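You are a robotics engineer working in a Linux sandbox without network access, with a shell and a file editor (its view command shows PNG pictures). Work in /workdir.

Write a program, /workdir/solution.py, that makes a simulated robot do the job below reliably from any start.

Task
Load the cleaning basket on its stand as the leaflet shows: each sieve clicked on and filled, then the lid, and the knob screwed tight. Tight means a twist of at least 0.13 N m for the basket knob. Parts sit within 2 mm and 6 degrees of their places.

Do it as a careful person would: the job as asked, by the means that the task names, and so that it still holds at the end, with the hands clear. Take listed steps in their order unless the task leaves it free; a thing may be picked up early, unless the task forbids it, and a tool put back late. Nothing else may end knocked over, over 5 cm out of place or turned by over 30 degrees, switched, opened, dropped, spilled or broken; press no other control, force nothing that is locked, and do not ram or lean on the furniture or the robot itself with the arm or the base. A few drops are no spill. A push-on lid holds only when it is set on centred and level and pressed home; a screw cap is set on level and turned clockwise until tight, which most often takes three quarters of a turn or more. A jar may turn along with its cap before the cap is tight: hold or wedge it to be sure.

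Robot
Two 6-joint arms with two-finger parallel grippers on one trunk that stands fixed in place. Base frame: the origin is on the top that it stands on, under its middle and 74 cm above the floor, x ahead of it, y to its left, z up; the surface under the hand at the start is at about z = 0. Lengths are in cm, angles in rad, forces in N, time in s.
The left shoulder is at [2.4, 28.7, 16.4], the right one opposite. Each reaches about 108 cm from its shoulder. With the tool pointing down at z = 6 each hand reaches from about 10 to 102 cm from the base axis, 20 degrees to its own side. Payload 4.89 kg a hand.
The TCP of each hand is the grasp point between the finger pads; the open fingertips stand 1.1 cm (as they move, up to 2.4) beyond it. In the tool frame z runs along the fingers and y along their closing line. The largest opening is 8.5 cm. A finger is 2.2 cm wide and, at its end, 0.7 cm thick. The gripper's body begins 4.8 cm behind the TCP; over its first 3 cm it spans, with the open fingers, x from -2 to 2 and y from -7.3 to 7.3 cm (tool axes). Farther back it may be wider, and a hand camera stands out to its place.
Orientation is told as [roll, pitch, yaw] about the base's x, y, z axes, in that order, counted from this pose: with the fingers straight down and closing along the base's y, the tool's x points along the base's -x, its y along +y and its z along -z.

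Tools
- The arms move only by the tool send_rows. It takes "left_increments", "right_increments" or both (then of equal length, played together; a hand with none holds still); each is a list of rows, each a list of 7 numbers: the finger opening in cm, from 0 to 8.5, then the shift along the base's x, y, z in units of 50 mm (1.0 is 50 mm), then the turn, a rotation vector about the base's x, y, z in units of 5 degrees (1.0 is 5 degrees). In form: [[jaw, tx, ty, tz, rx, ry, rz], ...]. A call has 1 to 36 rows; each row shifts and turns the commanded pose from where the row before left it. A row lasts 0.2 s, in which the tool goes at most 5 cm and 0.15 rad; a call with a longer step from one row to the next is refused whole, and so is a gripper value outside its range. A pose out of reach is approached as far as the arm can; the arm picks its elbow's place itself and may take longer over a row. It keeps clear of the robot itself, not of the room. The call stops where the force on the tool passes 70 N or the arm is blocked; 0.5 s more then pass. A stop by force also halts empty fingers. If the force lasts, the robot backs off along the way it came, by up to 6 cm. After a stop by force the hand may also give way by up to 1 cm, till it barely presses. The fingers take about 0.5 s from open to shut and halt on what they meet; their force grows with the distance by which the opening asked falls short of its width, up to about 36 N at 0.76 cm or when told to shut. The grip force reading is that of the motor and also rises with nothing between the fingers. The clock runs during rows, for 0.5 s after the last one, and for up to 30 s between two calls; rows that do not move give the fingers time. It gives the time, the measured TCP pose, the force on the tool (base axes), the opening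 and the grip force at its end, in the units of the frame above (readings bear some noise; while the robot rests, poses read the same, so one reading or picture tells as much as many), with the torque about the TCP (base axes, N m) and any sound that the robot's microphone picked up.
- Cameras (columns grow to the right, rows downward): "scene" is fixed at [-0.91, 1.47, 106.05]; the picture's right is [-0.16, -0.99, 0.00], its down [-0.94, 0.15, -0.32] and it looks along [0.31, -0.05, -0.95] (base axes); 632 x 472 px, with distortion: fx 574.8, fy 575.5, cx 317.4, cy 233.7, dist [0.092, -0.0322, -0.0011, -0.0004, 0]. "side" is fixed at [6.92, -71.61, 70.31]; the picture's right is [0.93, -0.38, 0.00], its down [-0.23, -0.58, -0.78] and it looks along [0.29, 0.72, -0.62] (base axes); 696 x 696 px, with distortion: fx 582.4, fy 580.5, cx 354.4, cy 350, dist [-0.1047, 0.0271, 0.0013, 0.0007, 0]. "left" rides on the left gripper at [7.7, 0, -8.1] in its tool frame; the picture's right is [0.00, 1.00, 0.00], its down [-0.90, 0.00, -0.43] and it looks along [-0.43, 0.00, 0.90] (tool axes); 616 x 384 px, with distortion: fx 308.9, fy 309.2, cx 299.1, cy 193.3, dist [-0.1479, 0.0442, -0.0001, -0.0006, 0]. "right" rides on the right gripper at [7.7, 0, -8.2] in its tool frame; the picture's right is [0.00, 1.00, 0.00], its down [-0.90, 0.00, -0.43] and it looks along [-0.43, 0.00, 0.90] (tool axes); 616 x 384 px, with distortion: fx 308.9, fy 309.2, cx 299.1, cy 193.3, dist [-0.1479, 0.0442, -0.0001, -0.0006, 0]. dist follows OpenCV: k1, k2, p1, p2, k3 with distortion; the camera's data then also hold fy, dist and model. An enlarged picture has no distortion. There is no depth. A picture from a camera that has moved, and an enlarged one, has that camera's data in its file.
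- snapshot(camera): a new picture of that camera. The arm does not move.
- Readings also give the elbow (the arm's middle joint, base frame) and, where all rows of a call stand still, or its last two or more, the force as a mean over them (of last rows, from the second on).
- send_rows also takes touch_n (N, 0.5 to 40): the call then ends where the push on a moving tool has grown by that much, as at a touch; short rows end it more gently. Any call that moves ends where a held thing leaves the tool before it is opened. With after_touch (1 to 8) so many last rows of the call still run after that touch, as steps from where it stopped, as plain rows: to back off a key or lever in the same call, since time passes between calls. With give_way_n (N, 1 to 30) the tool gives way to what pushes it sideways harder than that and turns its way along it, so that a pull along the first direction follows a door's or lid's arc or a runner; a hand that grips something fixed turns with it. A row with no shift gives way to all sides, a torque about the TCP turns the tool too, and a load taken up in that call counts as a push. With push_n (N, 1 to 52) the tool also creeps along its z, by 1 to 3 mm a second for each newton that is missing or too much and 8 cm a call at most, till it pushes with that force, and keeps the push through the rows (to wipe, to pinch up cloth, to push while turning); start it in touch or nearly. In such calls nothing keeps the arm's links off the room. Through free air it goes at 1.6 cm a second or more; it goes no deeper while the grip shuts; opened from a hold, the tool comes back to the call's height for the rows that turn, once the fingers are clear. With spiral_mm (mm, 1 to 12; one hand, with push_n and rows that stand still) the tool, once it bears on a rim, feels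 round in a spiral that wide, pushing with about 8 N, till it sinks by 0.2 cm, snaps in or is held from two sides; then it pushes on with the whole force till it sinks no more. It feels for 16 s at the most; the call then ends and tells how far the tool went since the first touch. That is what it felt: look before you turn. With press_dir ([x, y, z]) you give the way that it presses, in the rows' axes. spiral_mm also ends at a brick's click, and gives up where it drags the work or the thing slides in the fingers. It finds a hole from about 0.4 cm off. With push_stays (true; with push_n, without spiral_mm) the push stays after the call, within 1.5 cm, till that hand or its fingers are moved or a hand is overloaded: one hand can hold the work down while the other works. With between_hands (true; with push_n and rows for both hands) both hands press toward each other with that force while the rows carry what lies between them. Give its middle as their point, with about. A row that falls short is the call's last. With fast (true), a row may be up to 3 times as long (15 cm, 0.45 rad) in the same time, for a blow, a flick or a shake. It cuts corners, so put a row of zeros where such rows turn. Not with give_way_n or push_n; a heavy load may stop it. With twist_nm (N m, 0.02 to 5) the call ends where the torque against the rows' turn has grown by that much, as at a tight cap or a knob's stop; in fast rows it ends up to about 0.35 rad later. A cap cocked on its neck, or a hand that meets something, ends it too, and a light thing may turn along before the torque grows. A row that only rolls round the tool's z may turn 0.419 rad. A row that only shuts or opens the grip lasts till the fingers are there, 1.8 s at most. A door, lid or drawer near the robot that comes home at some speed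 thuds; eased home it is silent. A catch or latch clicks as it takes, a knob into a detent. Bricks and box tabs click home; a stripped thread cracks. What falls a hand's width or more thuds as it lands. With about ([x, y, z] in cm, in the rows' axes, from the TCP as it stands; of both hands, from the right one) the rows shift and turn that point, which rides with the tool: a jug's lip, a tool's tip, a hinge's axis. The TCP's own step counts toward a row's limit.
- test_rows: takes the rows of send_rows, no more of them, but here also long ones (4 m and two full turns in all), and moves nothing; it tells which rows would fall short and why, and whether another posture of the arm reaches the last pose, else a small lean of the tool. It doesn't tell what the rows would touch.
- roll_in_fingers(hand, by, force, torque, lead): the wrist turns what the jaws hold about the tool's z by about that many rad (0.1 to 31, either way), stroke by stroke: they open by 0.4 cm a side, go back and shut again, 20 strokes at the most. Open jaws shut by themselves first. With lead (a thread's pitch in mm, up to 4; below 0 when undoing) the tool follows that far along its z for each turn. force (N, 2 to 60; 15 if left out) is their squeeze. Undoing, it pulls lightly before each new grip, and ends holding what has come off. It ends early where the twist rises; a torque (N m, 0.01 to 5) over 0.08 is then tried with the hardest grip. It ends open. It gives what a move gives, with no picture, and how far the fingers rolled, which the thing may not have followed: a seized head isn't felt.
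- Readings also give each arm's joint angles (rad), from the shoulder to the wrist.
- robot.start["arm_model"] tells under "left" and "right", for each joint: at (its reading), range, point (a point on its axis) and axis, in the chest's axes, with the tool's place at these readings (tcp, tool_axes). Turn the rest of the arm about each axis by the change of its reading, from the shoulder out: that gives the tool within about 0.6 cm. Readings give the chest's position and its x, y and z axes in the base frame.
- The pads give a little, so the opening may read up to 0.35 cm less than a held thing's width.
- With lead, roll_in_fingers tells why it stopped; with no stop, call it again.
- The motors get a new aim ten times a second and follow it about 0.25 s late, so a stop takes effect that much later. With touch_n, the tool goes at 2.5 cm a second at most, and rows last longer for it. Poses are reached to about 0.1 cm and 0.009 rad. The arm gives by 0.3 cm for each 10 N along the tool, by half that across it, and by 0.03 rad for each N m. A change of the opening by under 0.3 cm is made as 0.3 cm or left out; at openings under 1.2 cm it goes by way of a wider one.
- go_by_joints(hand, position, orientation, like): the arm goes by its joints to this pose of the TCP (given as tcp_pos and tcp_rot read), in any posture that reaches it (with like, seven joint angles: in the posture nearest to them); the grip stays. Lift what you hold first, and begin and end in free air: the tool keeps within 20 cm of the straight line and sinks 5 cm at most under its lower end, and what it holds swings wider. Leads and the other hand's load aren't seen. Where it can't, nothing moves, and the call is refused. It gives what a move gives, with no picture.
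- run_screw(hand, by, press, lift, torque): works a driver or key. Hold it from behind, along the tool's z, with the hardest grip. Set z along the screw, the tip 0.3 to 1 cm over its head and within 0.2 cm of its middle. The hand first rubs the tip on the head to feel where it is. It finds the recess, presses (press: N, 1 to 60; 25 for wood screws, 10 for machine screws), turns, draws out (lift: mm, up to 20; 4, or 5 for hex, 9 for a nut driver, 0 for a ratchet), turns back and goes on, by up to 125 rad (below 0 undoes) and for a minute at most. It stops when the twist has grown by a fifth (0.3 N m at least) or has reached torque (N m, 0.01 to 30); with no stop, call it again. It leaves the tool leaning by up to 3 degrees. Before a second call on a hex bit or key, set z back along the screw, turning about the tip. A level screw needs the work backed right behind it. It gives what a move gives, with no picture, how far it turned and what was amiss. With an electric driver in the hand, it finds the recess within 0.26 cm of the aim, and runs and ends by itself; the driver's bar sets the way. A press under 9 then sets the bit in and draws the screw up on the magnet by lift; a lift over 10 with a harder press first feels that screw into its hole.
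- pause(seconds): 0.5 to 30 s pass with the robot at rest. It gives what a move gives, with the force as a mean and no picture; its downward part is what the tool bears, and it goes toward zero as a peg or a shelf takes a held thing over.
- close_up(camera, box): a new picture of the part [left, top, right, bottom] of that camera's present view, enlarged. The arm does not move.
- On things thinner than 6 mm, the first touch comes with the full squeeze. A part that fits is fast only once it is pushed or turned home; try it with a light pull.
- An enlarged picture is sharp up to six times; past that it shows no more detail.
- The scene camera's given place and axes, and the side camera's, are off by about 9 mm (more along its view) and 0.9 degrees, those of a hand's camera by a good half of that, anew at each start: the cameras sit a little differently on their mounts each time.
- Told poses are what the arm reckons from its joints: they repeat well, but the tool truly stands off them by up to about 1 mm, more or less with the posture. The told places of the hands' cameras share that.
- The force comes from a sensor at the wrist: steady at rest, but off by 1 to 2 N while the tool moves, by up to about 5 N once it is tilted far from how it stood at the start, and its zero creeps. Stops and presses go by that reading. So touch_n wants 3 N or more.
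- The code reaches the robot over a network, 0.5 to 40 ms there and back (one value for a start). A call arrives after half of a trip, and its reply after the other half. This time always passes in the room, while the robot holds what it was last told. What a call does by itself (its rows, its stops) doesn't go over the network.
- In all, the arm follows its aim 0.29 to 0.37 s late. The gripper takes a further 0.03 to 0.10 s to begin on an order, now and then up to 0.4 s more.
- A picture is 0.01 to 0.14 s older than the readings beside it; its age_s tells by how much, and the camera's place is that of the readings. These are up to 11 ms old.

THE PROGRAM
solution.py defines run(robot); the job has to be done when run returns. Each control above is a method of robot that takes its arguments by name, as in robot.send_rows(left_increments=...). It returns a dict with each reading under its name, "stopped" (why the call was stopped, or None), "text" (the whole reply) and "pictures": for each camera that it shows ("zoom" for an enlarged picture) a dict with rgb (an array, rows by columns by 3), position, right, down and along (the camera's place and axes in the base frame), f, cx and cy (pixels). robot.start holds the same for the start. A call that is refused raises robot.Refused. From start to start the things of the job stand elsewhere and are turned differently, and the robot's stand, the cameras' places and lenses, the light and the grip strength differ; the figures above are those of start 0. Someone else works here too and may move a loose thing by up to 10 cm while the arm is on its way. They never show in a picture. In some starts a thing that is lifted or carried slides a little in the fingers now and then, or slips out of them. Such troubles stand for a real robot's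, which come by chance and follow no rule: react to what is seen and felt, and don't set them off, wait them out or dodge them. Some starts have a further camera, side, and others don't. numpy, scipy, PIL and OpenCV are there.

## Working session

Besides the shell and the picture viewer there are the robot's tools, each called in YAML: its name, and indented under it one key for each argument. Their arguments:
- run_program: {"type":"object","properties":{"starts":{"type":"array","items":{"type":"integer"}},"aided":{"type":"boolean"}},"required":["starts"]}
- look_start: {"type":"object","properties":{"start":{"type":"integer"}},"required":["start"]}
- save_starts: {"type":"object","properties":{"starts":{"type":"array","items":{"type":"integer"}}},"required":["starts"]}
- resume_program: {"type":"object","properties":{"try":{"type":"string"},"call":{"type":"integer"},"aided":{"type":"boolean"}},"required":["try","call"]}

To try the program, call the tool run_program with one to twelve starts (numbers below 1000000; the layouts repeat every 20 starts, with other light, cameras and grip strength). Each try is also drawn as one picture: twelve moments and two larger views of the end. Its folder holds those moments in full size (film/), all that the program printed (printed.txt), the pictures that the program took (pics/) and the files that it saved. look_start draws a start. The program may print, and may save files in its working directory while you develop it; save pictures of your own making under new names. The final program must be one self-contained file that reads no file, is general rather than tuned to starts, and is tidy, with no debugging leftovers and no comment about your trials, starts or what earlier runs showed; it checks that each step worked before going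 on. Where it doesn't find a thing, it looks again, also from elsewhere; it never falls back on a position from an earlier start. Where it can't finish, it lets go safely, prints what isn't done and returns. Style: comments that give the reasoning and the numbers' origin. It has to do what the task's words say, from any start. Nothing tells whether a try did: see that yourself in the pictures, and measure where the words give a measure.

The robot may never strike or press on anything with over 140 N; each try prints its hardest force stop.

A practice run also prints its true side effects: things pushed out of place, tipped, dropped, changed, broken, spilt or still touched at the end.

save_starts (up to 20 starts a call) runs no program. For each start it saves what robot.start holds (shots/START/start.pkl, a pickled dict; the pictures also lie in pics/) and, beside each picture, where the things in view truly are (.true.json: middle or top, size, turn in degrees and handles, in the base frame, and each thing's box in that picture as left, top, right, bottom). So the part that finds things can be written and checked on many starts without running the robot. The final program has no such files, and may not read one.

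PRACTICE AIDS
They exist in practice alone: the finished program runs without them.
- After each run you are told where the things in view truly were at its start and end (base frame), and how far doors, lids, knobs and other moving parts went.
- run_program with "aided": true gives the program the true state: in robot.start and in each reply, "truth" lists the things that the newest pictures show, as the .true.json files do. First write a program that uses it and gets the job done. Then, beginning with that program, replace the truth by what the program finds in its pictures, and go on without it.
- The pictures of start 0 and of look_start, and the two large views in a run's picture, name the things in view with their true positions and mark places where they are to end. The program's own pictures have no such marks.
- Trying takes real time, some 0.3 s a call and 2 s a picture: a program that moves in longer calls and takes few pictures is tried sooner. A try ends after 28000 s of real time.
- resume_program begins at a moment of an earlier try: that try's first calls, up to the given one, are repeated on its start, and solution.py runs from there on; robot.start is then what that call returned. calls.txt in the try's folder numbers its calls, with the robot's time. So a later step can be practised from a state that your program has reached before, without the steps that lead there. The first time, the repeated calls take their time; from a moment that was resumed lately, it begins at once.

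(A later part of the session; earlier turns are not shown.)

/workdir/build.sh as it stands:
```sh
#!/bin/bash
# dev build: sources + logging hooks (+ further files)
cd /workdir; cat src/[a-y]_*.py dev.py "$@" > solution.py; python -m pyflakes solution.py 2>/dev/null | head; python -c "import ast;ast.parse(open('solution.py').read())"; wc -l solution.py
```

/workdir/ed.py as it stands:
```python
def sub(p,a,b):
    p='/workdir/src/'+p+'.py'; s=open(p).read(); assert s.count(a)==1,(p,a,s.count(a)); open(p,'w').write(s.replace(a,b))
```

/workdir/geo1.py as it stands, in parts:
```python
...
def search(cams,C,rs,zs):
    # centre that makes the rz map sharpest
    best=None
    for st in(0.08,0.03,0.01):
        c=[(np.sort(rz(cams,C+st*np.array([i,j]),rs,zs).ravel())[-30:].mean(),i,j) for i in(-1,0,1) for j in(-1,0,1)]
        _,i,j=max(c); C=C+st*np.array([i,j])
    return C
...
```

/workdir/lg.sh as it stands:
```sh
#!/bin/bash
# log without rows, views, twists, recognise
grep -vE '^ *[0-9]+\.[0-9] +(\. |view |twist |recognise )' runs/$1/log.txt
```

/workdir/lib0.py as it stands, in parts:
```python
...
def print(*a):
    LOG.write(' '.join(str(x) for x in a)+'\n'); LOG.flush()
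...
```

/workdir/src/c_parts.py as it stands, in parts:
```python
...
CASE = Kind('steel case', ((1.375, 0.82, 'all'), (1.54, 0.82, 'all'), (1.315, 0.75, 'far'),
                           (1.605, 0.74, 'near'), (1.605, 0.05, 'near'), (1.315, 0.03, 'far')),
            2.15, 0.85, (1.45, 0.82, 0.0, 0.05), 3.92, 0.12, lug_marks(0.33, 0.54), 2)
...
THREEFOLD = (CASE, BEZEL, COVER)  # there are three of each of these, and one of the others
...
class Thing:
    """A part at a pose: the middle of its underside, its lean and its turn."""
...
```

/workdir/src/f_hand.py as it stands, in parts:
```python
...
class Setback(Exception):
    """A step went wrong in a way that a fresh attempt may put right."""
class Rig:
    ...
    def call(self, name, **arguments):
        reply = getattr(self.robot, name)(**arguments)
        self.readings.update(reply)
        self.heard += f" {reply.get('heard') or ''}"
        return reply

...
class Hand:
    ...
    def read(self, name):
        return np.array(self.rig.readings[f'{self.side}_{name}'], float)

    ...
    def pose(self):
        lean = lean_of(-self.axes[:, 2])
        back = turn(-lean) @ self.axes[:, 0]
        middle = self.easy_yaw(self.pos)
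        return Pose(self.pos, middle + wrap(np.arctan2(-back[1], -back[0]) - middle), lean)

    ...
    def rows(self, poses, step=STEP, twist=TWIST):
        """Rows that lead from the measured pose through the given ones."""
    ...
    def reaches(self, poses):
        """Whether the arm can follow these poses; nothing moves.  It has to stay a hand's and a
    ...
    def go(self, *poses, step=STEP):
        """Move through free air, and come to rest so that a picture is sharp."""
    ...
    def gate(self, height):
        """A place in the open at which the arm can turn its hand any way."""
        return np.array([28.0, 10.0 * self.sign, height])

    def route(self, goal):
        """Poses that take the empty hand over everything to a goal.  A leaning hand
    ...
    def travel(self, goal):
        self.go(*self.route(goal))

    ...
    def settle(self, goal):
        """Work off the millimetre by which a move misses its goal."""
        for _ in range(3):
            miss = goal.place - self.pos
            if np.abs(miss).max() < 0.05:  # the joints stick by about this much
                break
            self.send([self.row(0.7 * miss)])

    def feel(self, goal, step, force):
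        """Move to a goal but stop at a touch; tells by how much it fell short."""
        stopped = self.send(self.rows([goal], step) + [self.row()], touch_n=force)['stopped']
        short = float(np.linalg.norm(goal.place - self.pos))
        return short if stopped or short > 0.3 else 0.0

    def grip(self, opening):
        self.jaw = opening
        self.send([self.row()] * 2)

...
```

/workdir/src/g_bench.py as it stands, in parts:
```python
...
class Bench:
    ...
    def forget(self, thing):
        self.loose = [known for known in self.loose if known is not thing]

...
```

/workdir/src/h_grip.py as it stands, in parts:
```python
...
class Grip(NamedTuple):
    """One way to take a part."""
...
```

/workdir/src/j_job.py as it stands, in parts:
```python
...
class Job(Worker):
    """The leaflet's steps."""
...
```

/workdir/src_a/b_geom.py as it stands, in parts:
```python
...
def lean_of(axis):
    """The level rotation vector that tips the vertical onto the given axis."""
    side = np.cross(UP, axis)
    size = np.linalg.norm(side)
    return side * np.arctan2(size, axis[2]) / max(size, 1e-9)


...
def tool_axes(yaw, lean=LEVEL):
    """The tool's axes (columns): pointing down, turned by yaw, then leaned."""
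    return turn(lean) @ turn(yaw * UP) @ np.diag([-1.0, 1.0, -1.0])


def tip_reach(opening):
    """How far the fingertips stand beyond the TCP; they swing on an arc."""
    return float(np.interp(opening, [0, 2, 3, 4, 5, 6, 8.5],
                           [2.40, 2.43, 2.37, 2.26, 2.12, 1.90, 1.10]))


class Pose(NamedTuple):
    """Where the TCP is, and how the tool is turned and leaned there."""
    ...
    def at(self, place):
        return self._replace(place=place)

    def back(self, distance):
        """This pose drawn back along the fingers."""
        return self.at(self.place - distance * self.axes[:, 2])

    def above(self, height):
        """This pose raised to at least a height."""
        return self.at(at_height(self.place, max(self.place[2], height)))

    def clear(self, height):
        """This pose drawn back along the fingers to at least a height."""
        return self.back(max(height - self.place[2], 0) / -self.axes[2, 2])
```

```bash
cd /workdir && ./lg.sh 032_start72 | grep -vE 'truth|stray' | awk '$1>150' | cut -c1-170 | awk '{k=$2; if (k==p && (k=="RUMMAGE"||k=="survey")) {n++} else {if(n) print "      ... +" n; n=0; print}; p=k}' | head -80
```

```text
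 150.9 seen red sieve [25.282 11.485 -0.019] [-0.003 -0.002  0.   ] 0.576 0.763 
 157.1 last [-0.009  0.005  0.043] [-0.002 -0.002  0.   ] 0.641 short 0.000
 161.4 in_fingers red sieve [-0.109 -0.015 -0.002] [0.003 0.005 0.   ] 0.005 0.672 1.680
 167.6 lowered red sieve [-0.029 -0.005  0.091] [-0.7  2.   3.9]
 174.0 inspect red sieve [ 0.002 -0.047  0.107] [ 0.001 -0.003  0.   ] 0.790 0.040 -0.188
 191.8 inspect red sieve [-0.006  0.007 -0.056] [-0.002 -0.004  0.   ] 0.759 0.043 -0.188
 191.8 STEP putting in the steel cases 0
 191.8 found steel case [ 10.421 -11.115   1.401] [0.006 0.002 0.   ] 0.872
 196.3 plan right [0.262 0.    3.92  0.25 ] [ 10.421 -11.115   1.401] [0.006 0.002 0.   ] gap 0.822 1.434
 199.8 seen steel case [ 10.463 -11.097   1.474] [ 0.003 -0.012  0.   ] 1.841 0.747 
 208.3 last [0.009 0.002 0.034] [ 0.    -0.011  0.   ] 0.784 short 0.000
 212.8 in_fingers steel case [-0.034 -0.043  0.029] [-0.001 -0.011  0.   ] 0.000 0.762 3.930
 229.4 passed 3.130 [-3.8  5.6  1.5] [-2.6 -1.3 -1.3] 3.930
 246.0 DROPPED upside down steel case basket [30.899 -1.08   6.044]
 246.0 SETBACK putting in the steel cases dropped on purpose
 248.7 STEP putting in the steel cases 1
 251.7 inspect steel case [ 0.416 -0.051 -0.214] [-0.013 -0.     0.   ] 0.151 0.095 87.000
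 258.7 inspect steel case [ 0.188 -0.33  -0.203] [-0.006  0.002  0.   ] 0.174 0.093 -82.500
 266.6 inspect steel case [-0.369 -0.512  0.401] [-0.011  0.003  0.   ] 0.178 0.078 47.500
 266.6 RUMMAGE steel case [30.513  0.006  2.144]
 294.3 survey right [('yellow sieve', [34.3, 33.4, 0.1]), ('blue sieve', [44.7, 15.9, 0.1]), ('gauze lid', [43.3, 2.0, 0.1]), ('copper cover', [23.3, -9.9, 1.2]), ('gold 
 294.3 RUMMAGE steel case [30.899 -1.08   0.   ]
 375.2 survey left [('yellow sieve', [34.3, 33.4, 0.1]), ('blue sieve', [44.7, 15.9, 0.1]), ('gauze lid', [43.3, 2.0, 0.1]), ('copper cover', [23.3, -9.9, 1.2]), ('gold b
      ... +6
 558.3 RUMMAGE steel case [30.513  0.006  2.144]
      ... +4
 730.1 found steel case [ 13.9   -16.247   1.378] [-0.007  0.006  0.   ] 0.899
 730.1 plan right [0.707 0.    3.92  0.25 ] [ 13.9   -16.247   1.378] [-0.007  0.006  0.   ] gap 0.705 1.802
 755.3 seen steel case [ 14.042 -16.141   1.532] [ 0.003 -0.008  0.   ] 2.278 0.852 
 764.0 last [-0.017 -0.003  0.01 ] [ 0.004 -0.004  0.   ] 0.778 short 0.000
 769.4 in_fingers steel case [-0.068  0.053 -0.045] [-0.004  0.005  0.   ] 0.000 0.638 3.930
 773.2 lowered steel case [ 0.052 -0.007  2.508] [-0.5  0.8  0.3]
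 774.3 in_fingers steel case [-0.033 -0.036 -0.048] [-0.003  0.028  0.   ] 0.009 0.662 3.930
 778.4 lowered steel case [0.097 0.074 2.255] [0.9 1.  1.3]
 779.5 in_fingers steel case [-0.059 -0.028  0.021] [-0.002  0.035  0.   ] -0.009 0.649 3.930
 783.4 lowered steel case [0.011 0.002 2.334] [-0.1  0.9  0.3]
 784.5 SETBACK putting in the steel cases the steel case would not go onto its seat
 785.6 in_fingers steel case [-0.038 -0.038 -0.007] [-0.007  0.032  0.   ] 0.009 0.647 3.930
 785.6 spot [41.4 -8.4  0. ]
 796.4 lowered steel case [-0.01  -0.01  -0.015] [0.3 0.8 0.4]
 801.6 STEP putting in the steel cases 2
 806.1 inspect steel case [0.504 0.149 0.198] [-0.01  -0.003  0.   ] 0.139 0.114 -19.000
 813.4 inspect steel case [ 0.253 -0.239  0.133] [0.011 0.009 0.   ] 0.190 0.067 -25.000
 820.3 inspect steel case [0.247 0.329 0.007] [-0.003  0.009  0.   ] 0.174 0.060 -10.500
 825.9 survey right [('yellow sieve', [34.3, 33.4, 0.1]), ('copper cover', [23.3, -9.9, 1.2]), ('gold bezel', [15.0, -8.0, 1.3]), ('steel case', [17.6, -21.3, 1.4]), ('go
 825.9 RUMMAGE steel case [41.39 -8.41  0.  ]
 924.4 survey left [('yellow sieve', [34.3, 33.4, 0.1]), ('copper cover', [23.3, -9.9, 1.2]), ('gold bezel', [15.0, -8.0, 1.3]), ('steel case', [17.6, -21.3, 1.4]), ('gau
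      ... +6
1154.3 RUMMAGE steel case [30.513  0.006  2.144]
      ... +7
1377.9 found steel case [14.972 -7.996  1.714] [-0.223 -0.152  0.   ] 0.547
1377.9 plan right [1.847 0.    3.2   0.25 ] [14.972 -7.996  1.714] [-0.223 -0.152  0.   ] gap 0.436 6.370
1404.0 seen steel case [15.007 -7.987  1.826] [-0.227 -0.158  0.   ] 2.330 0.498 UPTURNED
1404.0 SETBACK putting in the steel cases the steel case needs another grip
1410.5 STEP putting in the steel cases 3
1418.1 inspect steel case [0.225 0.344 0.306] [-0.005 -0.005  0.   ] 0.159 0.141 -12.500
1425.6 inspect steel case [ 0.2   -0.316 -0.197] [-0.008  0.017  0.   ] 0.174 0.114 58.000
1432.4 inspect steel case [0.253 0.32  0.015] [-0.01   0.006  0.   ] 0.185 0.058 -11.000
1432.4 found steel case [15.007 -7.987  1.826] [-0.227 -0.158  0.   ] 0.498
1432.4 plan right [0.759 0.    3.92  0.25 ] [15.007 -7.987  1.826] [-0.227 -0.158  0.   ] gap 0.472 4.471
1437.4 seen steel case [14.255 -8.088  2.276] [-0.226 -0.163  0.   ] 2.269 0.409 
1437.4 SETBACK putting in the steel cases the steel case is not where it was
1442.9 STEP putting in the steel cases 4
1448.5 inspect steel case [0.415 0.149 0.395] [-0.01  -0.001  0.   ] 0.142 0.126 -18.500
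1456.2 inspect steel case [-0.146 -0.36  -0.002] [0.008 0.003 0.   ] 0.170 0.072 31.500
1463.6 inspect steel case [0.257 0.314 0.007] [-0.005 -0.004  0.   ] 0.174 0.089 9.500
1469.8 survey right [('yellow sieve', [34.3, 33.4, 0.1]), ('copper cover', [23.3, -9.9, 1.2]), ('gold bezel', [15.0, -8.0, 1.3]), ('steel case', [17.6, -21.3, 1.4]), ('go
1469.8 RUMMAGE steel case [15.007 -7.987  0.   ]
1561.9 survey left [('yellow sieve', [34.3, 33.4, 0.1]), ('copper cover', [23.3, -9.9, 1.2]), ('gold bezel', [15.0, -8.0, 1.3]), ('steel case', [17.6, -21.3, 1.4]), ('gau
      ... +6
1760.3 RUMMAGE steel case [30.513  0.006  2.144]
      ... +10
2061.9 found steel case [41.505 -8.367 -0.26 ] [ 0.001 -0.011  0.   ] 0.737
2061.9 plan right [0.009 0.    3.92  0.25 ] [41.505 -8.367 -0.26 ] [ 0.001 -0.011  0.   ] gap 1.597 1.003
2083.8 seen steel case [41.302 -8.358 -0.05 ] [-0.001 -0.008  0.   ] 1.580 0.785 
2092.2 last [ 0.075  0.002 -0.042] [-0.    -0.013  0.   ] 0.792 short 0.000
2096.4 in_fingers steel case [ 0.022 -0.004  0.052] [-0.005 -0.007  0.   ] 0.000 0.694 3.930
2111.7 passed 3.130 [-3.2  4.2 -1.1] [-2.6  1.8  2.9] 3.930
2128.3 DROPPED upside down steel case basket [31.789 -0.608  6.044]
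2128.3 SETBACK putting in the steel cases dropped on purpose
```

```bash
cd /workdir && python - <<'E'
import glob,re
for lf in sorted(glob.glob('runs/02[2-9]*/log.txt')+glob.glob('runs/03*/log.txt')):
    L=open(lf).read().split('\n')
    for i,l in enumerate(L):
        m=re.match(r'\s*([\d.]+) seen (gold bezel|copper cover) \[(.*?)\] \[(.*?)\] \S+ (\S+)',l)
        if m and float(m[3].split()[2])<1.2:
            for j in range(i,min(i+12,len(L))):
                if ' last ' in L[j]:
                    z=[k for k in L[i:j] if '    . ' in k][-1]; g=L[j+1]
                    f=lambda s:(re.search(r'\. (\w).*?\[([-\d., ]+)\] \[([-\d., ]+)\] F \[([-\d., ]+)\].* w (\S+) (\S+)',s))
                    a,b=f(z),f(g)
                    if b: print(lf[5:-8],m[1],m[2][:6],'U' if 'UPT' in l else ' ','z',m[3].split()[2],'lean',m[4][:14],a[1],'tcp',a[2].split(',')[2],'->',b[2].split(',')[2],'rot',a[3].split(',')[1],'Fz',b[4].split(',')[2],'w',b[5],b[6],L[j].split()[-1])
                    break
E
```

```text
023_start11 554.4 gold b   z -0.001 lean -0.003  0.     r tcp  2.22 ->  2.32 rot  0.002 Fz  2.9 w 3.460 34.300 0.000
023_start11 1051.6 copper   z 0.033 lean  0.    -0.011  r tcp  2.36 ->  2.38 rot  -0.003 Fz  1.0 w 3.040 35.100 0.041
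023_start8 605.4 gold b   z -0.059 lean -0.004  0.003  r tcp  2.23 ->  2.33 rot  0.005 Fz  4.0 w 3.480 27.600 0.000
024_start1 977.4 gold b   z -0.099 lean -0.008 -0.001  r tcp  2.25 ->  2.29 rot  0.001 Fz  2.8 w 3.460 32.700 0.000
024_start13 1605.3 copper   z -0.038 lean  0.013 -0.001  r tcp  2.27 ->  2.35 rot  -0.003 Fz  4.3 w 3.070 40.600 0.000
024_start15 550.8 gold b   z -0.057 lean -0.    -0.002  r tcp  2.26 ->  2.31 rot  -0.004 Fz  1.0 w 3.500 35.900 0.000
024_start15 609.5 gold b   z -0.034 lean -0.003 -0.001  r tcp  2.24 ->  2.32 rot  0.0 Fz  3.1 w 3.500 35.500 0.000
024_start15 664.7 gold b   z -0.035 lean -0.001  0.003  r tcp  2.22 ->  2.3 rot  -0.004 Fz  4.3 w 3.500 35.500 0.000
024_start15 726.9 gold b   z -0.035 lean -0.    -0.001  r tcp  2.23 ->  2.3 rot  0.0 Fz  4.2 w 3.500 35.500 0.000
024_start15 826.6 copper   z -0.019 lean  0.    -0.007  r tcp  2.31 ->  2.35 rot  0.002 Fz  1.4 w 3.080 36.300 0.000
024_start15 1801.8 copper   z -0.095 lean  0.137 -0.038  l tcp  2.4 ->  2.95 rot  -0.138 Fz  13.1 w 0.000 28.100 0.000
024_start15 2137.7 copper   z -0.034 lean -0.001 -0.014  l tcp  2.27 ->  2.36 rot  0.0 Fz  1.7 w 3.040 36.200 0.000
025_start28 628.6 gold b   z -0.103 lean -0.005 -0.006  r tcp  2.2 ->  2.35 rot  0.0 Fz  2.5 w 3.460 35.500 0.000
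025_start30 668.4 gold b   z -0.092 lean -0.003  0.001  r tcp  2.4 ->  2.4 rot  0.0 Fz  -0.2 w 3.470 29.800 0.050
025_start35 690.1 gold b   z 0.013 lean -0.002  0.004  r tcp  2.25 ->  2.35 rot  0.007 Fz  5.7 w 3.470 31.400 0.000
025_start35 757.6 gold b   z -0.08 lean -0.007 -0.008  r tcp  2.24 ->  2.37 rot  0.002 Fz  4.6 w 3.470 31.800 0.000
025_start35 846.8 copper   z -0.015 lean  0.    -0.005  r tcp  2.29 ->  2.41 rot  -0.005 Fz  2.9 w 3.080 32.100 0.000
025_start39 607.8 gold b   z -0.074 lean  0.001 -0.013  r tcp  2.21 ->  2.35 rot  0.003 Fz  3.7 w 3.480 37.000 0.000
031_start1 201.0 copper   z -0.048 lean  0.001 -0.003  r tcp  2.39 ->  2.39 rot  -0.002 Fz  0.4 w 3.070 32.800 0.000
031_start1 262.1 copper   z -0.054 lean  0.    -0.004  r tcp  2.38 ->  2.39 rot  -0.003 Fz  1.0 w 3.070 32.500 0.000
031_start1 341.4 copper   z -0.014 lean  0.002 -0.009  r tcp  2.43 ->  2.43 rot  0.005 Fz  0.9 w 3.040 32.500 0.000
031_start1 502.6 gold b   z -0.15 lean 0.003 0.004 0. r tcp  2.36 ->  2.34 rot  -0.004 Fz  0.5 w 3.490 32.700 0.000
031_start2 198.6 copper   z -0.056 lean  0.001 -0.006  r tcp  2.39 ->  2.42 rot  -0.005 Fz  1.0 w 3.080 37.400 0.000
031_start2 355.7 gold b   z -0.066 lean -0.002 -0.001  r tcp  2.32 ->  2.34 rot  0.005 Fz  0.6 w 3.470 36.500 0.000
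031_start3 209.9 copper   z -0.029 lean -0.    -0.001  r tcp  2.44 ->  2.45 rot  0.0 Fz  0.8 w 3.080 36.100 0.000
031_start3 284.6 copper   z 0.617 lean -0.464 -0.077  r tcp  2.66 ->  2.68 rot  -0.475 Fz  0.4 w 3.050 36.800 0.000
031_start3 367.9 copper   z 0.014 lean -0.001  0.005  r tcp  2.39 ->  2.41 rot  -0.004 Fz  1.4 w 3.080 36.600 0.000
031_start3 531.9 gold b   z -0.051 lean -0.001 -0.004  r tcp  2.34 ->  2.34 rot  0.002 Fz  0.6 w 3.480 36.300 0.000
031_start5 199.3 copper   z -0.055 lean -0.005 -0.005  r tcp  2.42 ->  2.43 rot  0.0 Fz  0.1 w 3.080 30.100 0.000
031_start5 368.1 gold b   z -0.056 lean -0.    -0.007  r tcp  2.35 ->  2.35 rot  -0.002 Fz  0.0 w 3.460 29.600 0.000
031_start8 209.0 copper   z -0.041 lean -0.001 -0.008  r tcp  2.37 ->  2.39 rot  0.007 Fz  1.2 w 3.000 28.000 0.000
031_start8 366.9 gold b   z -0.036 lean 0.004 0.001 0. l tcp  2.32 ->  2.36 rot  0.002 Fz  1.5 w 3.480 28.100 0.000
031_start9 201.1 copper   z -0.069 lean -0.001 -0.005  l tcp  2.42 ->  2.44 rot  -0.002 Fz  1.0 w 3.100 36.800 0.000
031_start9 389.2 gold b   z -0.077 lean -0.001  0.     l tcp  2.37 ->  2.39 rot  -0.006 Fz  -0.2 w 3.490 36.500 0.000
032_start71 1077.7 gold b U z 0.527 lean -0.304  0.247  r tcp  2.78 ->  2.79 rot  0.37 Fz  1.2 w 3.490 37.700 0.000
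032_start71 1109.9 gold b U z -0.047 lean -0.002 -0.005  r tcp  2.38 ->  2.38 rot  -0.005 Fz  0.9 w 3.490 38.000 0.000
032_start71 1176.8 gold b   z -0.023 lean -0.003 -0.007  l tcp  2.41 ->  2.82 rot  -0.003 Fz  1.2 w 0.000 27.800 0.000
032_start71 1534.3 gold b   z -0.007 lean -0.    -0.008  r tcp  2.38 ->  2.38 rot  -0.005 Fz  0.7 w 3.460 37.900 0.000
032_start71 1682.7 gold b   z -0.044 lean -0.004 -0.005  l tcp  2.36 ->  2.38 rot  0.0 Fz  -0.6 w 3.380 37.000 0.000
032_start71 2769.4 gold b U z 0.553 lean -0.332  0.262  r tcp  2.68 ->  2.7 rot  0.421 Fz  2.9 w 3.490 38.000 0.000
032_start71 2798.6 gold b U z -0.06 lean -0.002 -0.005  r tcp  2.36 ->  2.36 rot  0.002 Fz  0.6 w 3.490 37.700 0.000
032_start71 2862.3 gold b   z -0.065 lean -0.005 -0.     l tcp  2.38 ->  2.77 rot  0.002 Fz  10.0 w 0.000 28.200 0.000
032_start71 2915.0 gold b   z -0.094 lean -0.007 -0.003  l tcp  2.33 ->  2.34 rot  0.003 Fz  -1.0 w 3.490 38.100 0.000
```

```bash
cd /workdir && diff src_a/h_grip.py src/h_grip.py; grep -n "above(" runs/02[3-7]_start*/solution.py | grep -v "def above" | awk -F: '{print substr($1,6,3) $3}' | sort | uniq -c; grep -l "fingers closed" runs/02[3-7]*/printed.txt | xargs grep -c "fingers closed"; grep -h "fingers closed" runs/02[3-7]*/printed.txt
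```

```text
42c42
<     if kind is CASE:
---
>     if kind == CASE:
      6 023        return pose.at(place).above(-0.08 - lowest)  # a corner may just touch the table
      3 024        return pose.at(place).above(-0.08 - lowest)  # a corner may just touch the table
     10 025        return pose.at(place).above(-0.08 - lowest)  # a corner may just touch the table
      4 026        return pose.at(place).above(0.04 - lowest)  # tips that shut on the table would jam
     10 027        return pose.at(place).above(0.04 - lowest)  # tips that shut on the table would jam
runs/024_start15/printed.txt:1
runs/025_start28/printed.txt:1
runs/026_start40/printed.txt:7
runs/026_start46/printed.txt:7
putting in a copper cover: the fingers closed to 0.0 cm on the copper cover
putting in the steel cases: the fingers closed to 4.3 cm on the steel case
setting on the lid: the fingers closed to 0.0 cm on the gauze lid
setting on the lid: the fingers closed to 0.0 cm on the gauze lid
setting on the lid: the fingers closed to 0.0 cm on the gauze lid
setting on the lid: the fingers closed to 0.0 cm on the gauze lid
setting on the lid: the fingers closed to 0.0 cm on the gauze lid
setting on the lid: the fingers closed to 0.0 cm on the gauze lid
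setting on the lid: the fingers closed to 0.0 cm on the gauze lid
setting on the lid: the fingers closed to 0.0 cm on the gauze lid
setting on the lid: the fingers closed to 0.0 cm on the gauze lid
setting on the lid: the fingers closed to 0.0 cm on the gauze lid
setting on the lid: the fingers closed to 0.0 cm on the gauze lid
setting on the lid: the fingers closed to 0.0 cm on the gauze lid
setting on the lid: the fingers closed to 0.0 cm on the gauze lid
setting on the lid: the fingers closed to 0.0 cm on the gauze lid
```

```bash
cd /workdir && awk '$1>552 && $1<575' runs/024_start15/log.txt | cut -c1-200 | head -24; echo; awk '$1>692 && $1<712' runs/025_start35/log.txt | cut -c1-200 | head -24; grep -h "" runs/025_start35/printed.txt
```

```text
 553.2    . r 2  [17.44, -14.78, 6.19] [0.004, -0.007, -0.002] F [-0.2, 0.0, 0.4] Tz 0.000 w 4.370 0.000 
 555.7    . r 9 {'touch_n': 5} [17.41, -14.73, 2.78] [-0.005, 0.007, 0.007] F [-0.1, 0.3, 0.4] Tz 0.010 w 4.370 0.100 
 557.6    . r 6 {'touch_n': 5} [17.48, -14.7, 2.21] [0.001, -0.004, -0.002] F [-0.3, -0.3, 0.0] Tz 0.010 w 4.370 0.100 
 558.5    . r 1  [17.38, -14.69, 2.18] [0.001, -0.004, -0.002] F [0.5, -0.4, -0.2] Tz 0.000 w 4.370 0.000 
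 559.4    . r 1  [17.45, -14.77, 2.26] [0.001, -0.004, -0.004] F [0.2, 0.3, -0.6] Tz -0.010 w 4.370 0.100 
 559.4    view 128 take
 559.4 last [-0.001  0.007  0.046] [-0.002  0.002  0.   ] 0.821 short 0.000
 561.3    . r 2  [17.46, -14.77, 2.31] [0.0, -0.004, -0.002] F [0.3, 0.6, 1.0] Tz 0.000 w 3.500 35.900 
 564.4    . r 12  [33.57, -9.98, 10.69] [-0.002, 0.002, 0.024] F [-0.6, -0.1, -0.5] Tz 0.000 w 3.500 36.100 
 564.4    view 129 in_fingers
 564.4 in_fingers gold bezel [-0.023 -0.021 -0.069] [-0.004  0.001  0.   ] -0.028 0.719 3.500
 568.4    . r 7 {'touch_n': 5} [33.59, -9.97, 8.39] [0.007, 0.0, 0.024] F [-0.7, -0.2, -0.3] Tz 0.000 w 3.500 35.700 
 571.7    . r 13 {'touch_n': 6} [33.61, -9.95, 7.11] [0.0, 0.002, 0.025] F [-0.8, 0.3, 3.4] Tz 0.010 w 3.500 35.700 
 571.7 lowered gold bezel [0.017 0.009 0.005] [-0.8  0.3  3.4]
 573.9    . r 2  [33.63, -9.94, 7.07] [0.0, 0.002, 0.026] F [-0.6, -0.3, 4.7] Tz 0.000 w 3.690 1.100 

 692.6    . r 2  [15.83, -16.33, 6.24] [-0.002, -0.004, 0.002] F [-0.3, -0.6, 0.5] Tz 0.000 w 4.370 0.100 ['stops so far: 1, the hardest at 70 N']
 695.1    . r 9 {'touch_n': 5} [15.96, -16.32, 2.73] [-0.002, -0.004, 0.002] F [0.0, 0.2, 0.3] Tz -0.020 w 4.370 0.100 ['stops so far: 1, the hardest at 70 N']
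 697.0    . r 6 {'touch_n': 5} [15.91, -16.36, 2.25] [0.0, 0.007, -0.007] F [0.3, -0.9, 0.7] Tz -0.020 w 4.370 0.100 ['stops so far: 1, the hardest at 70 N']
 697.0    view 165 take
 697.0 last [ 0.035  0.02  -0.053] [-0.001 -0.007  0.   ] 0.850 short 0.000
 699.3    . r 2  [15.87, -16.35, 2.35] [0.0, 0.001, -0.007] F [0.0, -0.1, 5.7] Tz 0.000 w 3.470 31.400 ['stops so far: 1, the hardest at 70 N']
 703.2    . r 16  [28.89, -7.38, 10.59] [0.004, 0.005, -1.011] F [0.2, -0.3, -0.1] Tz 0.000 w 3.470 31.100 ['stops so far: 1, the hardest at 70 N']
 703.2    view 166 in_fingers
 703.2 in_fingers gold bezel [ 0.062 -0.032 -0.258] [-0.008 -0.009  0.   ] 1.005 0.669 3.470
 707.4    . r 7 {'touch_n': 5} [28.83, -7.26, 8.48] [-0.005, 0.004, -1.01] F [0.2, -0.3, -0.3] Tz 0.000 w 3.470 30.100 ['stops so far: 1, the hardest at 70 N']
 708.2    . r 1  [28.91, -7.35, 8.37] [-0.005, 0.004, -1.01] F [0.3, -0.6, -0.1] Tz -0.010 w 3.470 30.900 ['stops so far: 1, the hardest at 70 N']
 709.1    . r 1  [28.76, -7.33, 8.46] [-0.005, 0.004, -1.01] F [0.4, -0.4, -1.0] Tz -0.010 w 3.470 31.100 ['stops so far: 1, the hardest at 70 N']
 710.0    . r 1  [28.77, -7.33, 8.47] [-0.005, 0.004, -1.01] F [0.2, -0.2, -0.8] Tz -0.010 w 3.470 31.200 ['stops so far: 1, the hardest at 70 N']
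The basket is loaded and its knob is tight.
```

```bash
cd /workdir && n=$(grep -n -m1 'fingers closed' runs/025_start28/log.txt | cut -d: -f1); sed -n "$((n-14)),$((n+1))p" runs/025_start28/log.txt | cut -c1-230; grep -h "" runs/025_start*/printed.txt | sort | uniq -c
```

```text
 264.2    . r 10 {'touch_n': 6} [20.65, -19.65, 2.55] [0.0, 0.248, 1.299] F [-0.7, 1.0, 2.4] Tz 0.010 w 3.140 36.000 ['stops so far: 1, the hardest at 70 N']
 264.2 lowered steel case [0.04  0.05  0.014] [-0.7  1.   2.4]
 265.7    . r 2  [20.62, -19.75, 2.49] [0.0, 0.246, 1.299] F [-0.8, 1.9, 0.9] Tz 0.050 w 3.630 0.100 ['stops so far: 1, the hardest at 70 N']
 266.9    . r 3  [21.02, -18.34, 8.31] [0.0, 0.246, 1.299] F [-0.8, 0.3, -1.2] Tz 0.020 w 3.630 0.000 ['stops so far: 1, the hardest at 70 N']
 266.9 plan right [-0.035  0.     3.92   0.25 ] [ 20.6 -19.6   0. ] [0. 0. 0.] gap 3.398 1.010
 271.6    . r 20  [20.54, -19.58, 8.29] [0.002, 0.0, -0.039] F [-0.6, 0.8, -0.7] Tz 0.010 w 4.850 0.000 ['stops so far: 1, the hardest at 70 N']
 271.6    view 65 take
 271.6 seen steel case [ 20.769 -19.593  -0.112] [-0.006 -0.018  0.   ] 1.763 0.775
 275.0    . r 3  [20.8, -19.61, 6.12] [0.0, 0.002, 0.19] F [-0.1, 0.0, -1.0] Tz 0.020 w 4.850 0.100 ['stops so far: 1, the hardest at 70 N']
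 277.4    . r 9 {'touch_n': 5} [20.83, -19.61, 2.74] [0.0, 0.0, 0.197] F [-0.1, 1.0, -0.8] Tz 0.020 w 4.850 0.000 ['stops so far: 1, the hardest at 70 N']
 279.2    . r 6 {'touch_n': 5} [20.76, -19.56, 2.2] [0.0, 0.002, 0.188] F [-0.4, 0.7, -0.5] Tz 0.010 w 4.850 0.100 ['stops so far: 1, the hardest at 70 N']
 279.2    view 66 take
 279.2 last [-0.061 -0.004  0.082] [-0.001 -0.008  0.   ] 0.814 short 0.000
 281.3    . r 2  [20.8, -19.53, 2.22] [0.0, -0.002, 0.188] F [0.6, 1.6, 0.4] Tz 0.020 w 4.320 0.200 ['stops so far: 2, the hardest at 70 N', 'stopped in row 1 (right hand): the force on the tool passed its limit at 70 N (the readi
 281.3 SETBACK putting in the steel cases the fingers closed to 4.3 cm on the steel case
 282.5    . r 2  [20.79, -19.53, 2.22] [0.0, -0.002, 0.188] F [0.3, 1.5, -1.1] Tz 0.010 w 4.920 0.000 ['stops so far: 2, the hardest at 70 N']
     10 The basket is loaded and its knob is tight.
      1 clicking on the blue sieve: the blue sieve is not where it was
      1 clicking on the red sieve: it is not on its seat
      1 clicking on the yellow sieve: the left hand did not arrive (stopped in row 6 (left hand): the held thing left the tool; the commanded pose is now the measured one)
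      1 clicking on the yellow sieve: the yellow sieve is not where it was
      1 putting in the gold bezels: the gold bezel slipped out
      1 putting in the steel cases: the fingers closed to 4.3 cm on the steel case
      1 putting in the steel cases: the steel case is not between the fingers
```

```bash
cd /workdir && python - <<'E'
from ed import sub
sub('i_work','''                or not hand.reaches([pose.back(4.0), pose.back(-0.2)])):''','''                or not hand.reaches([pose.back(4.0), pose.back(-0.3)])):''')
sub('i_work','''        short = hand.feel(pose.back(0.5), 0.45, 5)
        short = short + 0.5 if short else hand.feel(pose, 0.12, 5)
        bench.forget(seen)
        if short > 0.35:
            raise Setback(f'the fingers met something above the {kind.name}')
        # The tips swing down as they shut, so they rise off whatever they have touched.
        hand.settle(pose.back(short + tip_reach(grip.width) - tip_reach(grip.opening) if short else 0))
''','''        # Off its post, a flat part is only held if the tips skim the ground, so they feel for that.
        past = 0.35 if kind in THREEFOLD and not seen.on_post else 0.0
        short = hand.feel(pose.back(0.5), 0.45, 5)
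        short = short + 0.5 + past if short else hand.feel(pose.back(-past), 0.12, 5)
        bench.forget(seen)
        if short - past > 0.35:
            raise Setback(f'the fingers met something above the {kind.name}')
        # The tips swing down as they shut, and would jam on whatever they have touched.
        swing = tip_reach(grip.width) - tip_reach(grip.opening) + 0.03
        hand.settle(pose.back(max(short - past + swing, 0) if short else 0))
''')
sub('h_grip','''.above(0.04 - lowest)  # tips that shut on the table would jam''','''.above(-0.05 - lowest)  # no lower than the table, as the arm reckons it''')
sub('i_work','''            if room < 0.3 or not hand.reaches(
                    [there.at(there.place + way[-1] - spot), there.back(-0.7), there.back(self.HOVER),
                     upright.back(self.HOVER), upright]):
''','''            if room < 0.3 or not hand.reaches(
                    [there.at(there.place + way[-1] - spot), there.back(-0.7), there.clear(hand.CRUISE),
                     upright.clear(hand.CRUISE), upright]):
''')
E
cat > dev_stuck.py <<'E'

def _work(self):
    r,l=self.right,self.left; r.stand=l.stand=np.array([30.5,0,0.]); rb=self.rig.robot
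    home=list(r.read('joint angles')); print('keys',[k for k in rb.start if 'right' in k])
    l.travel(l.rest); r.travel(r.rest)
    def test(poses,*a): 
        t=rb.test_rows(right_increments=r.rows(poses,*a)); print('  test',a,str(t)[:260].replace('\n',' | '))
    def attempt(name,f):
        try: f(); print(name,'ok',r.pos,r.read('joint angles'))
        except Exception as e: print(name,'FAILED',repr(e)[:300],r.pos,r.read('joint angles'))
    def joints(): self.rig.call('go_by_joints',hand='right',position=[float(v) for v in r.rest.place],orientation=[0,0,0],like=home)
    for way in ('rows','joints'):
        r.travel(Pose(np.array([32.38,-39.22,17]),-0.7)); attempt('out',lambda:r.go(Pose(np.array([24.69,-48.4,17]),-0.7)))
        goal=Grip(0.087,0.6,3.2).pose(Thing(CASE,np.array([33.6,0,8.5]))).back(6)
        for a in ((30,0.8),(10,0.8),(4.5,0.14)): test(r.route(goal)[:3],*a)
        attempt('route',lambda:r.go(*r.route(goal)[:2]))
        attempt(way,(lambda:r.go(r.rest)) if way=='rows' else joints)
    R=Rotation.from_euler('xyz',[0.012,-0.831,-0.802]).as_matrix()@tool_axes(0); lean=lean_of(-R[:,2])
    p=Pose(np.array([33.97,14.97,9.4]),-0.8,lean)
    r.go(p.at(r.gate(20)),p.at(np.array([37.16,11.88,14])),p)
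    for a in ((30,0.8),(4.5,0.14)): test([p.clear(20)],*a)
    attempt('lean out',lambda:r.go(p.clear(20)))
    attempt('joints',joints)
Job.work=_work
E
./build.sh dev_stuck.py
```

```text
1644 solution.py
```

run_program:
  starts: [72,70]
  aided: true

```text
start 72: the program ran to its end; ended at 31 s after 23 calls; force stops 0; side effects: none; picture: runs/033_start72/film.png
truly, at the start (base frame, cm): empty steel case middle [10.4, -11.1, 2.0], turned -75.0 degrees; empty steel case middle [14.0, -16.2, 2.0], turned -50.0 degrees; empty steel case middle [17.6, -21.3, 2.0], turned -25.0 degrees; gold bezel middle [14.9, -7.9, 1.8], turned -75.0 degrees; gold bezel middle [18.5, -13.0, 1.8], turned -50.0 degrees; gold bezel middle [22.1, -18.0, 1.8], turned -25.0 degrees; copper case cover middle [19.5, -4.7, 1.8], turned -75.0 degrees; copper case cover middle [23.1, -9.7, 1.8], turned -50.0 degrees; copper case cover middle [26.7, -14.8, 1.8], turned -25.0 degrees; gauze lid middle [43.3, 1.9, 0.6], turned -88.0 degrees; red rimmed sieve middle [25.3, 11.5, 1.6], turned -177.0 degrees; yellow rimmed sieve middle [34.3, 33.3, 1.6], turned -147.0 degrees; blue rimmed sieve middle [44.6, 15.8, 2.2], turned -90.0 degrees; basket knob middle [44.0, -25.7, 0.9], turned 102.0 degrees; basket leaflet middle [62.8, 1.0, 13.3], turned -92.0 degrees; winding key middle [38.9, -41.2, 2.3], turned -90.0 degrees
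truly, at the end (base frame, cm): empty steel case middle [10.4, -11.1, 2.0], turned -75.0 degrees; empty steel case middle [14.0, -16.2, 2.0], turned -50.0 degrees; empty steel case middle [17.6, -21.3, 2.0], turned -25.0 degrees; gold bezel middle [14.9, -7.9, 1.8], turned -75.0 degrees; gold bezel middle [18.5, -13.0, 1.8], turned -50.0 degrees; gold bezel middle [22.1, -18.0, 1.8], turned -25.0 degrees; copper case cover middle [19.5, -4.7, 1.8], turned -75.0 degrees; copper case cover middle [23.1, -9.7, 1.8], turned -50.0 degrees; copper case cover middle [26.7, -14.8, 1.8], turned -25.0 degrees; gauze lid middle [43.3, 1.9, 0.6], turned -88.0 degrees; red rimmed sieve middle [25.3, 11.5, 1.6], turned -177.0 degrees; yellow rimmed sieve middle [34.3, 33.3, 1.6], turned -147.0 degrees; blue rimmed sieve middle [44.6, 15.8, 2.2], turned -90.0 degrees; basket knob middle [44.0, -25.7, 0.9], turned 102.0 degrees; pallet anchor middle [32.5, -40.8, 2.7], turned -90.0 degrees; winding key middle [38.9, -41.2, 2.3], turned -90.0 degrees
 "row 1, 2, 3, 4, 5 (row 1: 
  test (4.5, 0.14) {'stopped': None, 'text': "right hand would fall short: row 1, 2, 3, 4, 5, 6, 7, 8, 9 (row 1: the arm would meet the robot's body; short by 3.2 cm and 0.087 rad; another posture of the arm reaches the last pose)", 'right hand would fall short': "row 1, 2, 3, 4
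route FAILED Setback('the right hand did not arrive (out of reach)') [ 24.72 -47.34  17.  ] [-1.018 -0.948  0.     2.515  1.555  1.583 -0.339]
rows ok [ 36.04 -33.89  28.03] [-0.18  -0.517  0.     2.115  1.595  1.574 -0.18 ]
out ok [ 24.7  -48.37  17.  ] [-1.075 -0.956  0.     2.519  1.564  1.569 -0.377]
  test (30, 0.8) {'stopped': None, 'text': "right hand would fall short: row 1, 2 (row 1: the arm would meet the robot's body; short by 17.9 cm and 0.454 rad; another posture of the arm reaches the last pose)", 'right hand would fall short': "row 1, 2 (row 1: the arm would mee
  test (10, 0.8) {'stopped': None, 'text': "right hand would fall short: row 1, 2, 3, 4, 5 (row 1: the arm would meet the robot's body; short by 8.6 cm and 0.227 rad; another posture of the arm reaches the last pose)", 'right hand would fall short': "row 1, 2, 3, 4, 5 (row 1: 
  test (4.5, 0.14) {'stopped': None, 'text': "right hand would fall short: row 1, 2, 3, 4, 5, 6, 7, 8 (row 1: the arm would meet the robot's body; short by 3.1 cm and 0.087 rad; another posture of the arm reaches the last pose)", 'right hand would fall short': "row 1, 2, 3, 4, 5
route FAILED Setback('the right hand did not arrive (out of reach)') [ 24.72 -47.19  17.01] [-1.007 -0.949  0.     2.517  1.557  1.585 -0.333]
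joints ok [ 35.99 -33.96  28.03] [-0.183 -0.52   0.     2.119  1.597  1.573 -0.183]
  test (30, 0.8) {'stopped': None, 'text': 'right hand would fall short: row 1 (row 1: the arm would meet the other arm; short by 4.3 cm and 0.0 rad; no clear posture reaches the last pose from here; it does with the tool turned by [0.052, 0.227, -0.14] rad about the base axes
  test (4.5, 0.14) {'stopped': None, 'text': 'right hand would fall short: row 3, 4 (row 3: the arm would meet the other arm; short by 0.5 cm and 0.0 rad; no clear posture reaches the last pose from here; it does with the tool turned by [0.052, 0.227, -0.14] rad about the base a
lean out FAILED Setback('the right hand did not arrive (out of reach)') [28.06 20.86 16.96] [1.269 0.726 0.    1.114 1.367 2.285 2.25 ]
joints ok [ 36.   -33.96  27.96] [-0.187 -0.522  0.     2.119  1.595  1.569 -0.185]
The basket is loaded and its knob is tight.

start 70: the program ran to its end; ended at 30 s after 23 calls; force stops 0; side effects: none; picture: runs/033_start70/film.png
truly, at the start (base frame, cm): empty steel case middle [16.6, -19.4, 2.0], turned -94.0 degrees; empty steel case middle [18.3, -25.3, 2.0], turned -69.0 degrees; empty steel case middle [20.0, -31.3, 2.0], turned -44.0 degrees; gold bezel middle [22.0, -17.9, 1.8], turned -94.0 degrees; gold bezel middle [23.7, -23.8, 1.8], turned -69.0 degrees; gold bezel middle [25.3, -29.8, 1.8], turned -44.0 degrees; copper case cover middle [27.4, -16.3, 1.8], turned -94.0 degrees; copper case cover middle [29.0, -22.3, 1.8], turned -69.0 degrees; copper case cover middle [30.7, -28.3, 1.8], turned -44.0 degrees; gauze lid middle [38.9, 1.1, 0.6], turned -111.0 degrees; red rimmed sieve middle [14.4, 10.4, 1.6], turned 77.0 degrees; yellow rimmed sieve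 middle [19.4, 28.5, 1.6], turned 137.0 degrees; blue rimmed sieve middle [40.5, 25.9, 2.2], turned 80.0 degrees; basket knob middle [19.0, -7.5, 0.9], turned -109.0 degrees; winding key middle [33.9, -41.2, 2.3], turned -90.0 degrees; basket leaflet middle [58.6, 0.0, 13.3], turned -89.0 degrees
truly, at the end (base frame, cm): empty steel case middle [16.6, -19.4, 2.0], turned -94.0 degrees; empty steel case middle [18.3, -25.3, 2.0], turned -69.0 degrees; gold bezel middle [22.0, -17.9, 1.8], turned -94.0 degrees; gold bezel middle [23.7, -23.8, 1.8], turned -69.0 degrees; gold bezel middle [25.3, -29.8, 1.8], turned -44.0 degrees; copper case cover middle [27.4, -16.3, 1.8], turned -94.0 degrees; copper case cover middle [29.0, -22.3, 1.8], turned -69.0 degrees; copper case cover middle [30.7, -28.3, 1.8], turned -44.0 degrees; gauze lid middle [38.9, 1.1, 0.6], turned -111.0 degrees; red rimmed sieve middle [14.4, 10.4, 1.6], turned 77.0 degrees; yellow rimmed sieve middle [19.4, 28.5, 1.6], turned 137.0 degrees; blue rimmed sieve middle [40.5, 25.9, 2.2], turned 80.0 degrees; basket knob middle [19.0, -7.5, 0.9], turned -109.0 degrees; winding key middle [33.9, -41.2, 2.3], turned -90.0 degrees; pallet anchor middle [27.5, -40.7, 2.7], turned -90.0 degrees; medium clock wheel middle [27.5, -47.8, 2.7], turned -90.0 degrees
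t': "row 2, 3, 4, 5, 6, 7 (r
  test (4.5, 0.14) {'stopped': None, 'text': "right hand would fall short: row 2, 3, 4, 5, 6, 7, 8, 9, 10 (row 2: the arm would meet the robot's body; short by 3.5 cm and 0.087 rad; another posture of the arm reaches the last pose)", 'right hand would fall short': "row 2, 3, 4, 
route FAILED Setback('the right hand did not arrive (out of reach)') [ 24.73 -47.61  16.98] [-1.031 -0.958  0.     2.52   1.562  1.58  -0.346]
rows ok [ 36.03 -34.    28.04] [-0.182 -0.517  0.     2.115  1.593  1.576 -0.18 ]
out ok [ 24.68 -48.31  17.03] [-1.072 -0.96   0.     2.52   1.564  1.571 -0.375]
  test (30, 0.8) {'stopped': None, 'text': "right hand would fall short: row 1, 2, 3 (row 1: the arm would meet the robot's body; short by 18.2 cm and 0.471 rad; another posture of the arm reaches the last pose)", 'right hand would fall short': "row 1, 2, 3 (row 1: the arm wou
  test (10, 0.8) {'stopped': None, 'text': "right hand would fall short: row 1, 2, 3, 4, 5, 6 (row 1: the arm would meet the robot's body; short by 8.7 cm and 0.227 rad; another posture of the arm reaches the last pose)", 'right hand would fall short': "row 1, 2, 3, 4, 5, 6 (r
  test (4.5, 0.14) {'stopped': None, 'text': "right hand would fall short: row 1, 2, 3, 4, 5, 6, 7, 8, 9 (row 1: the arm would meet the robot's body; short by 3.3 cm and 0.087 rad; another posture of the arm reaches the last pose)", 'right hand would fall short': "row 1, 2, 3, 4
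route FAILED Setback('the right hand did not arrive (out of reach)') [ 24.76 -47.48  17.02] [-1.014 -0.944  0.     2.515  1.562  1.587 -0.335]
joints ok [ 36.01 -33.97  28.05] [-0.185 -0.522  0.     2.119  1.597  1.571 -0.188]
  test (30, 0.8) {'stopped': None, 'text': 'right hand would fall short: row 1 (row 1: the arm would meet the other arm; short by 4.1 cm and 0.0 rad; no clear posture reaches the last pose from here; it does with the tool turned by [0.052, 0.227, -0.14] rad about the base axes
  test (4.5, 0.14) {'stopped': None, 'text': 'right hand would fall short: row 4 (row 4: the arm would meet the other arm; short by 3.9 cm and 0.0 rad; no clear posture reaches the last pose from here; it does with the tool turned by [0.052, 0.227, -0.14] rad about the base axes
lean out FAILED Setback('the right hand did not arrive (out of reach)') [27.92 21.05 17.27] [1.272 0.728 0.    1.1   1.353 2.281 2.25 ]
joints ok [ 35.98 -34.    28.01] [-0.185 -0.522  0.     2.119  1.599  1.573 -0.182]
The basket is loaded and its knob is tight.
```

```bash
cd /workdir && ls && wc -l src/* && cat final.sh build.sh
```

```text
build.sh
cal1.py
cal4.pkl
collect.py
collect2.py
collect3.py
data.py
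dev.py
dev_collect.py
dev_drop.py
dev_flip.py
dev_meet.py
dev_stuck.py
dev_up.py
dp.py
ed.py
final.sh
final_a.py
g3.py
g4.py
geo1.py
geo2.py
h1.py
h2.pkl
h2.py
h3.py
h4.pkl
h4.py
h5.py
h6.pkl
h6.py
h7.py
lg.sh
lib0.py
meas.py
mont.py
off.py
pics
recal.py
remount.pkl
runs
sd.py
se.pkl
se.py
se2.py
se3.py
shots
show.py
solution.py
src
src_a
src_old
start0
t1.py
t10.py
t11.py
t12.py
t13.py
t14.py
t15.py
t16.py
t17.py
t18.py
t19.py
t2.py
t20.py
t3.py
t4.py
t5.py
t6.py
t7.py
t8.py
t9.py
v
   25 src/a_head.py
   80 src/b_geom.py
  111 src/c_parts.py
  191 src/d_view.py
  170 src/e_find.py
  221 src/f_hand.py
  162 src/g_bench.py
   74 src/h_grip.py
  374 src/i_work.py
  182 src/j_job.py
 1590 total
#!/bin/bash
# final build: sources without trace lines
cd /workdir; cat src/[a-y]_*.py | grep -vE '^\s*trace\(' > solution.py; python -c "import ast;ast.parse(open('solution.py').read())"; grep -c trace solution.py; wc -l solution.py; awk 'length>120' solution.py | wc -l
#!/bin/bash
# dev build: sources + logging hooks (+ further files)
cd /workdir; cat src/[a-y]_*.py dev.py "$@" > solution.py; python -m pyflakes solution.py 2>/dev/null | head; python -c "import ast;ast.parse(open('solution.py').read())"; wc -l solution.py
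```

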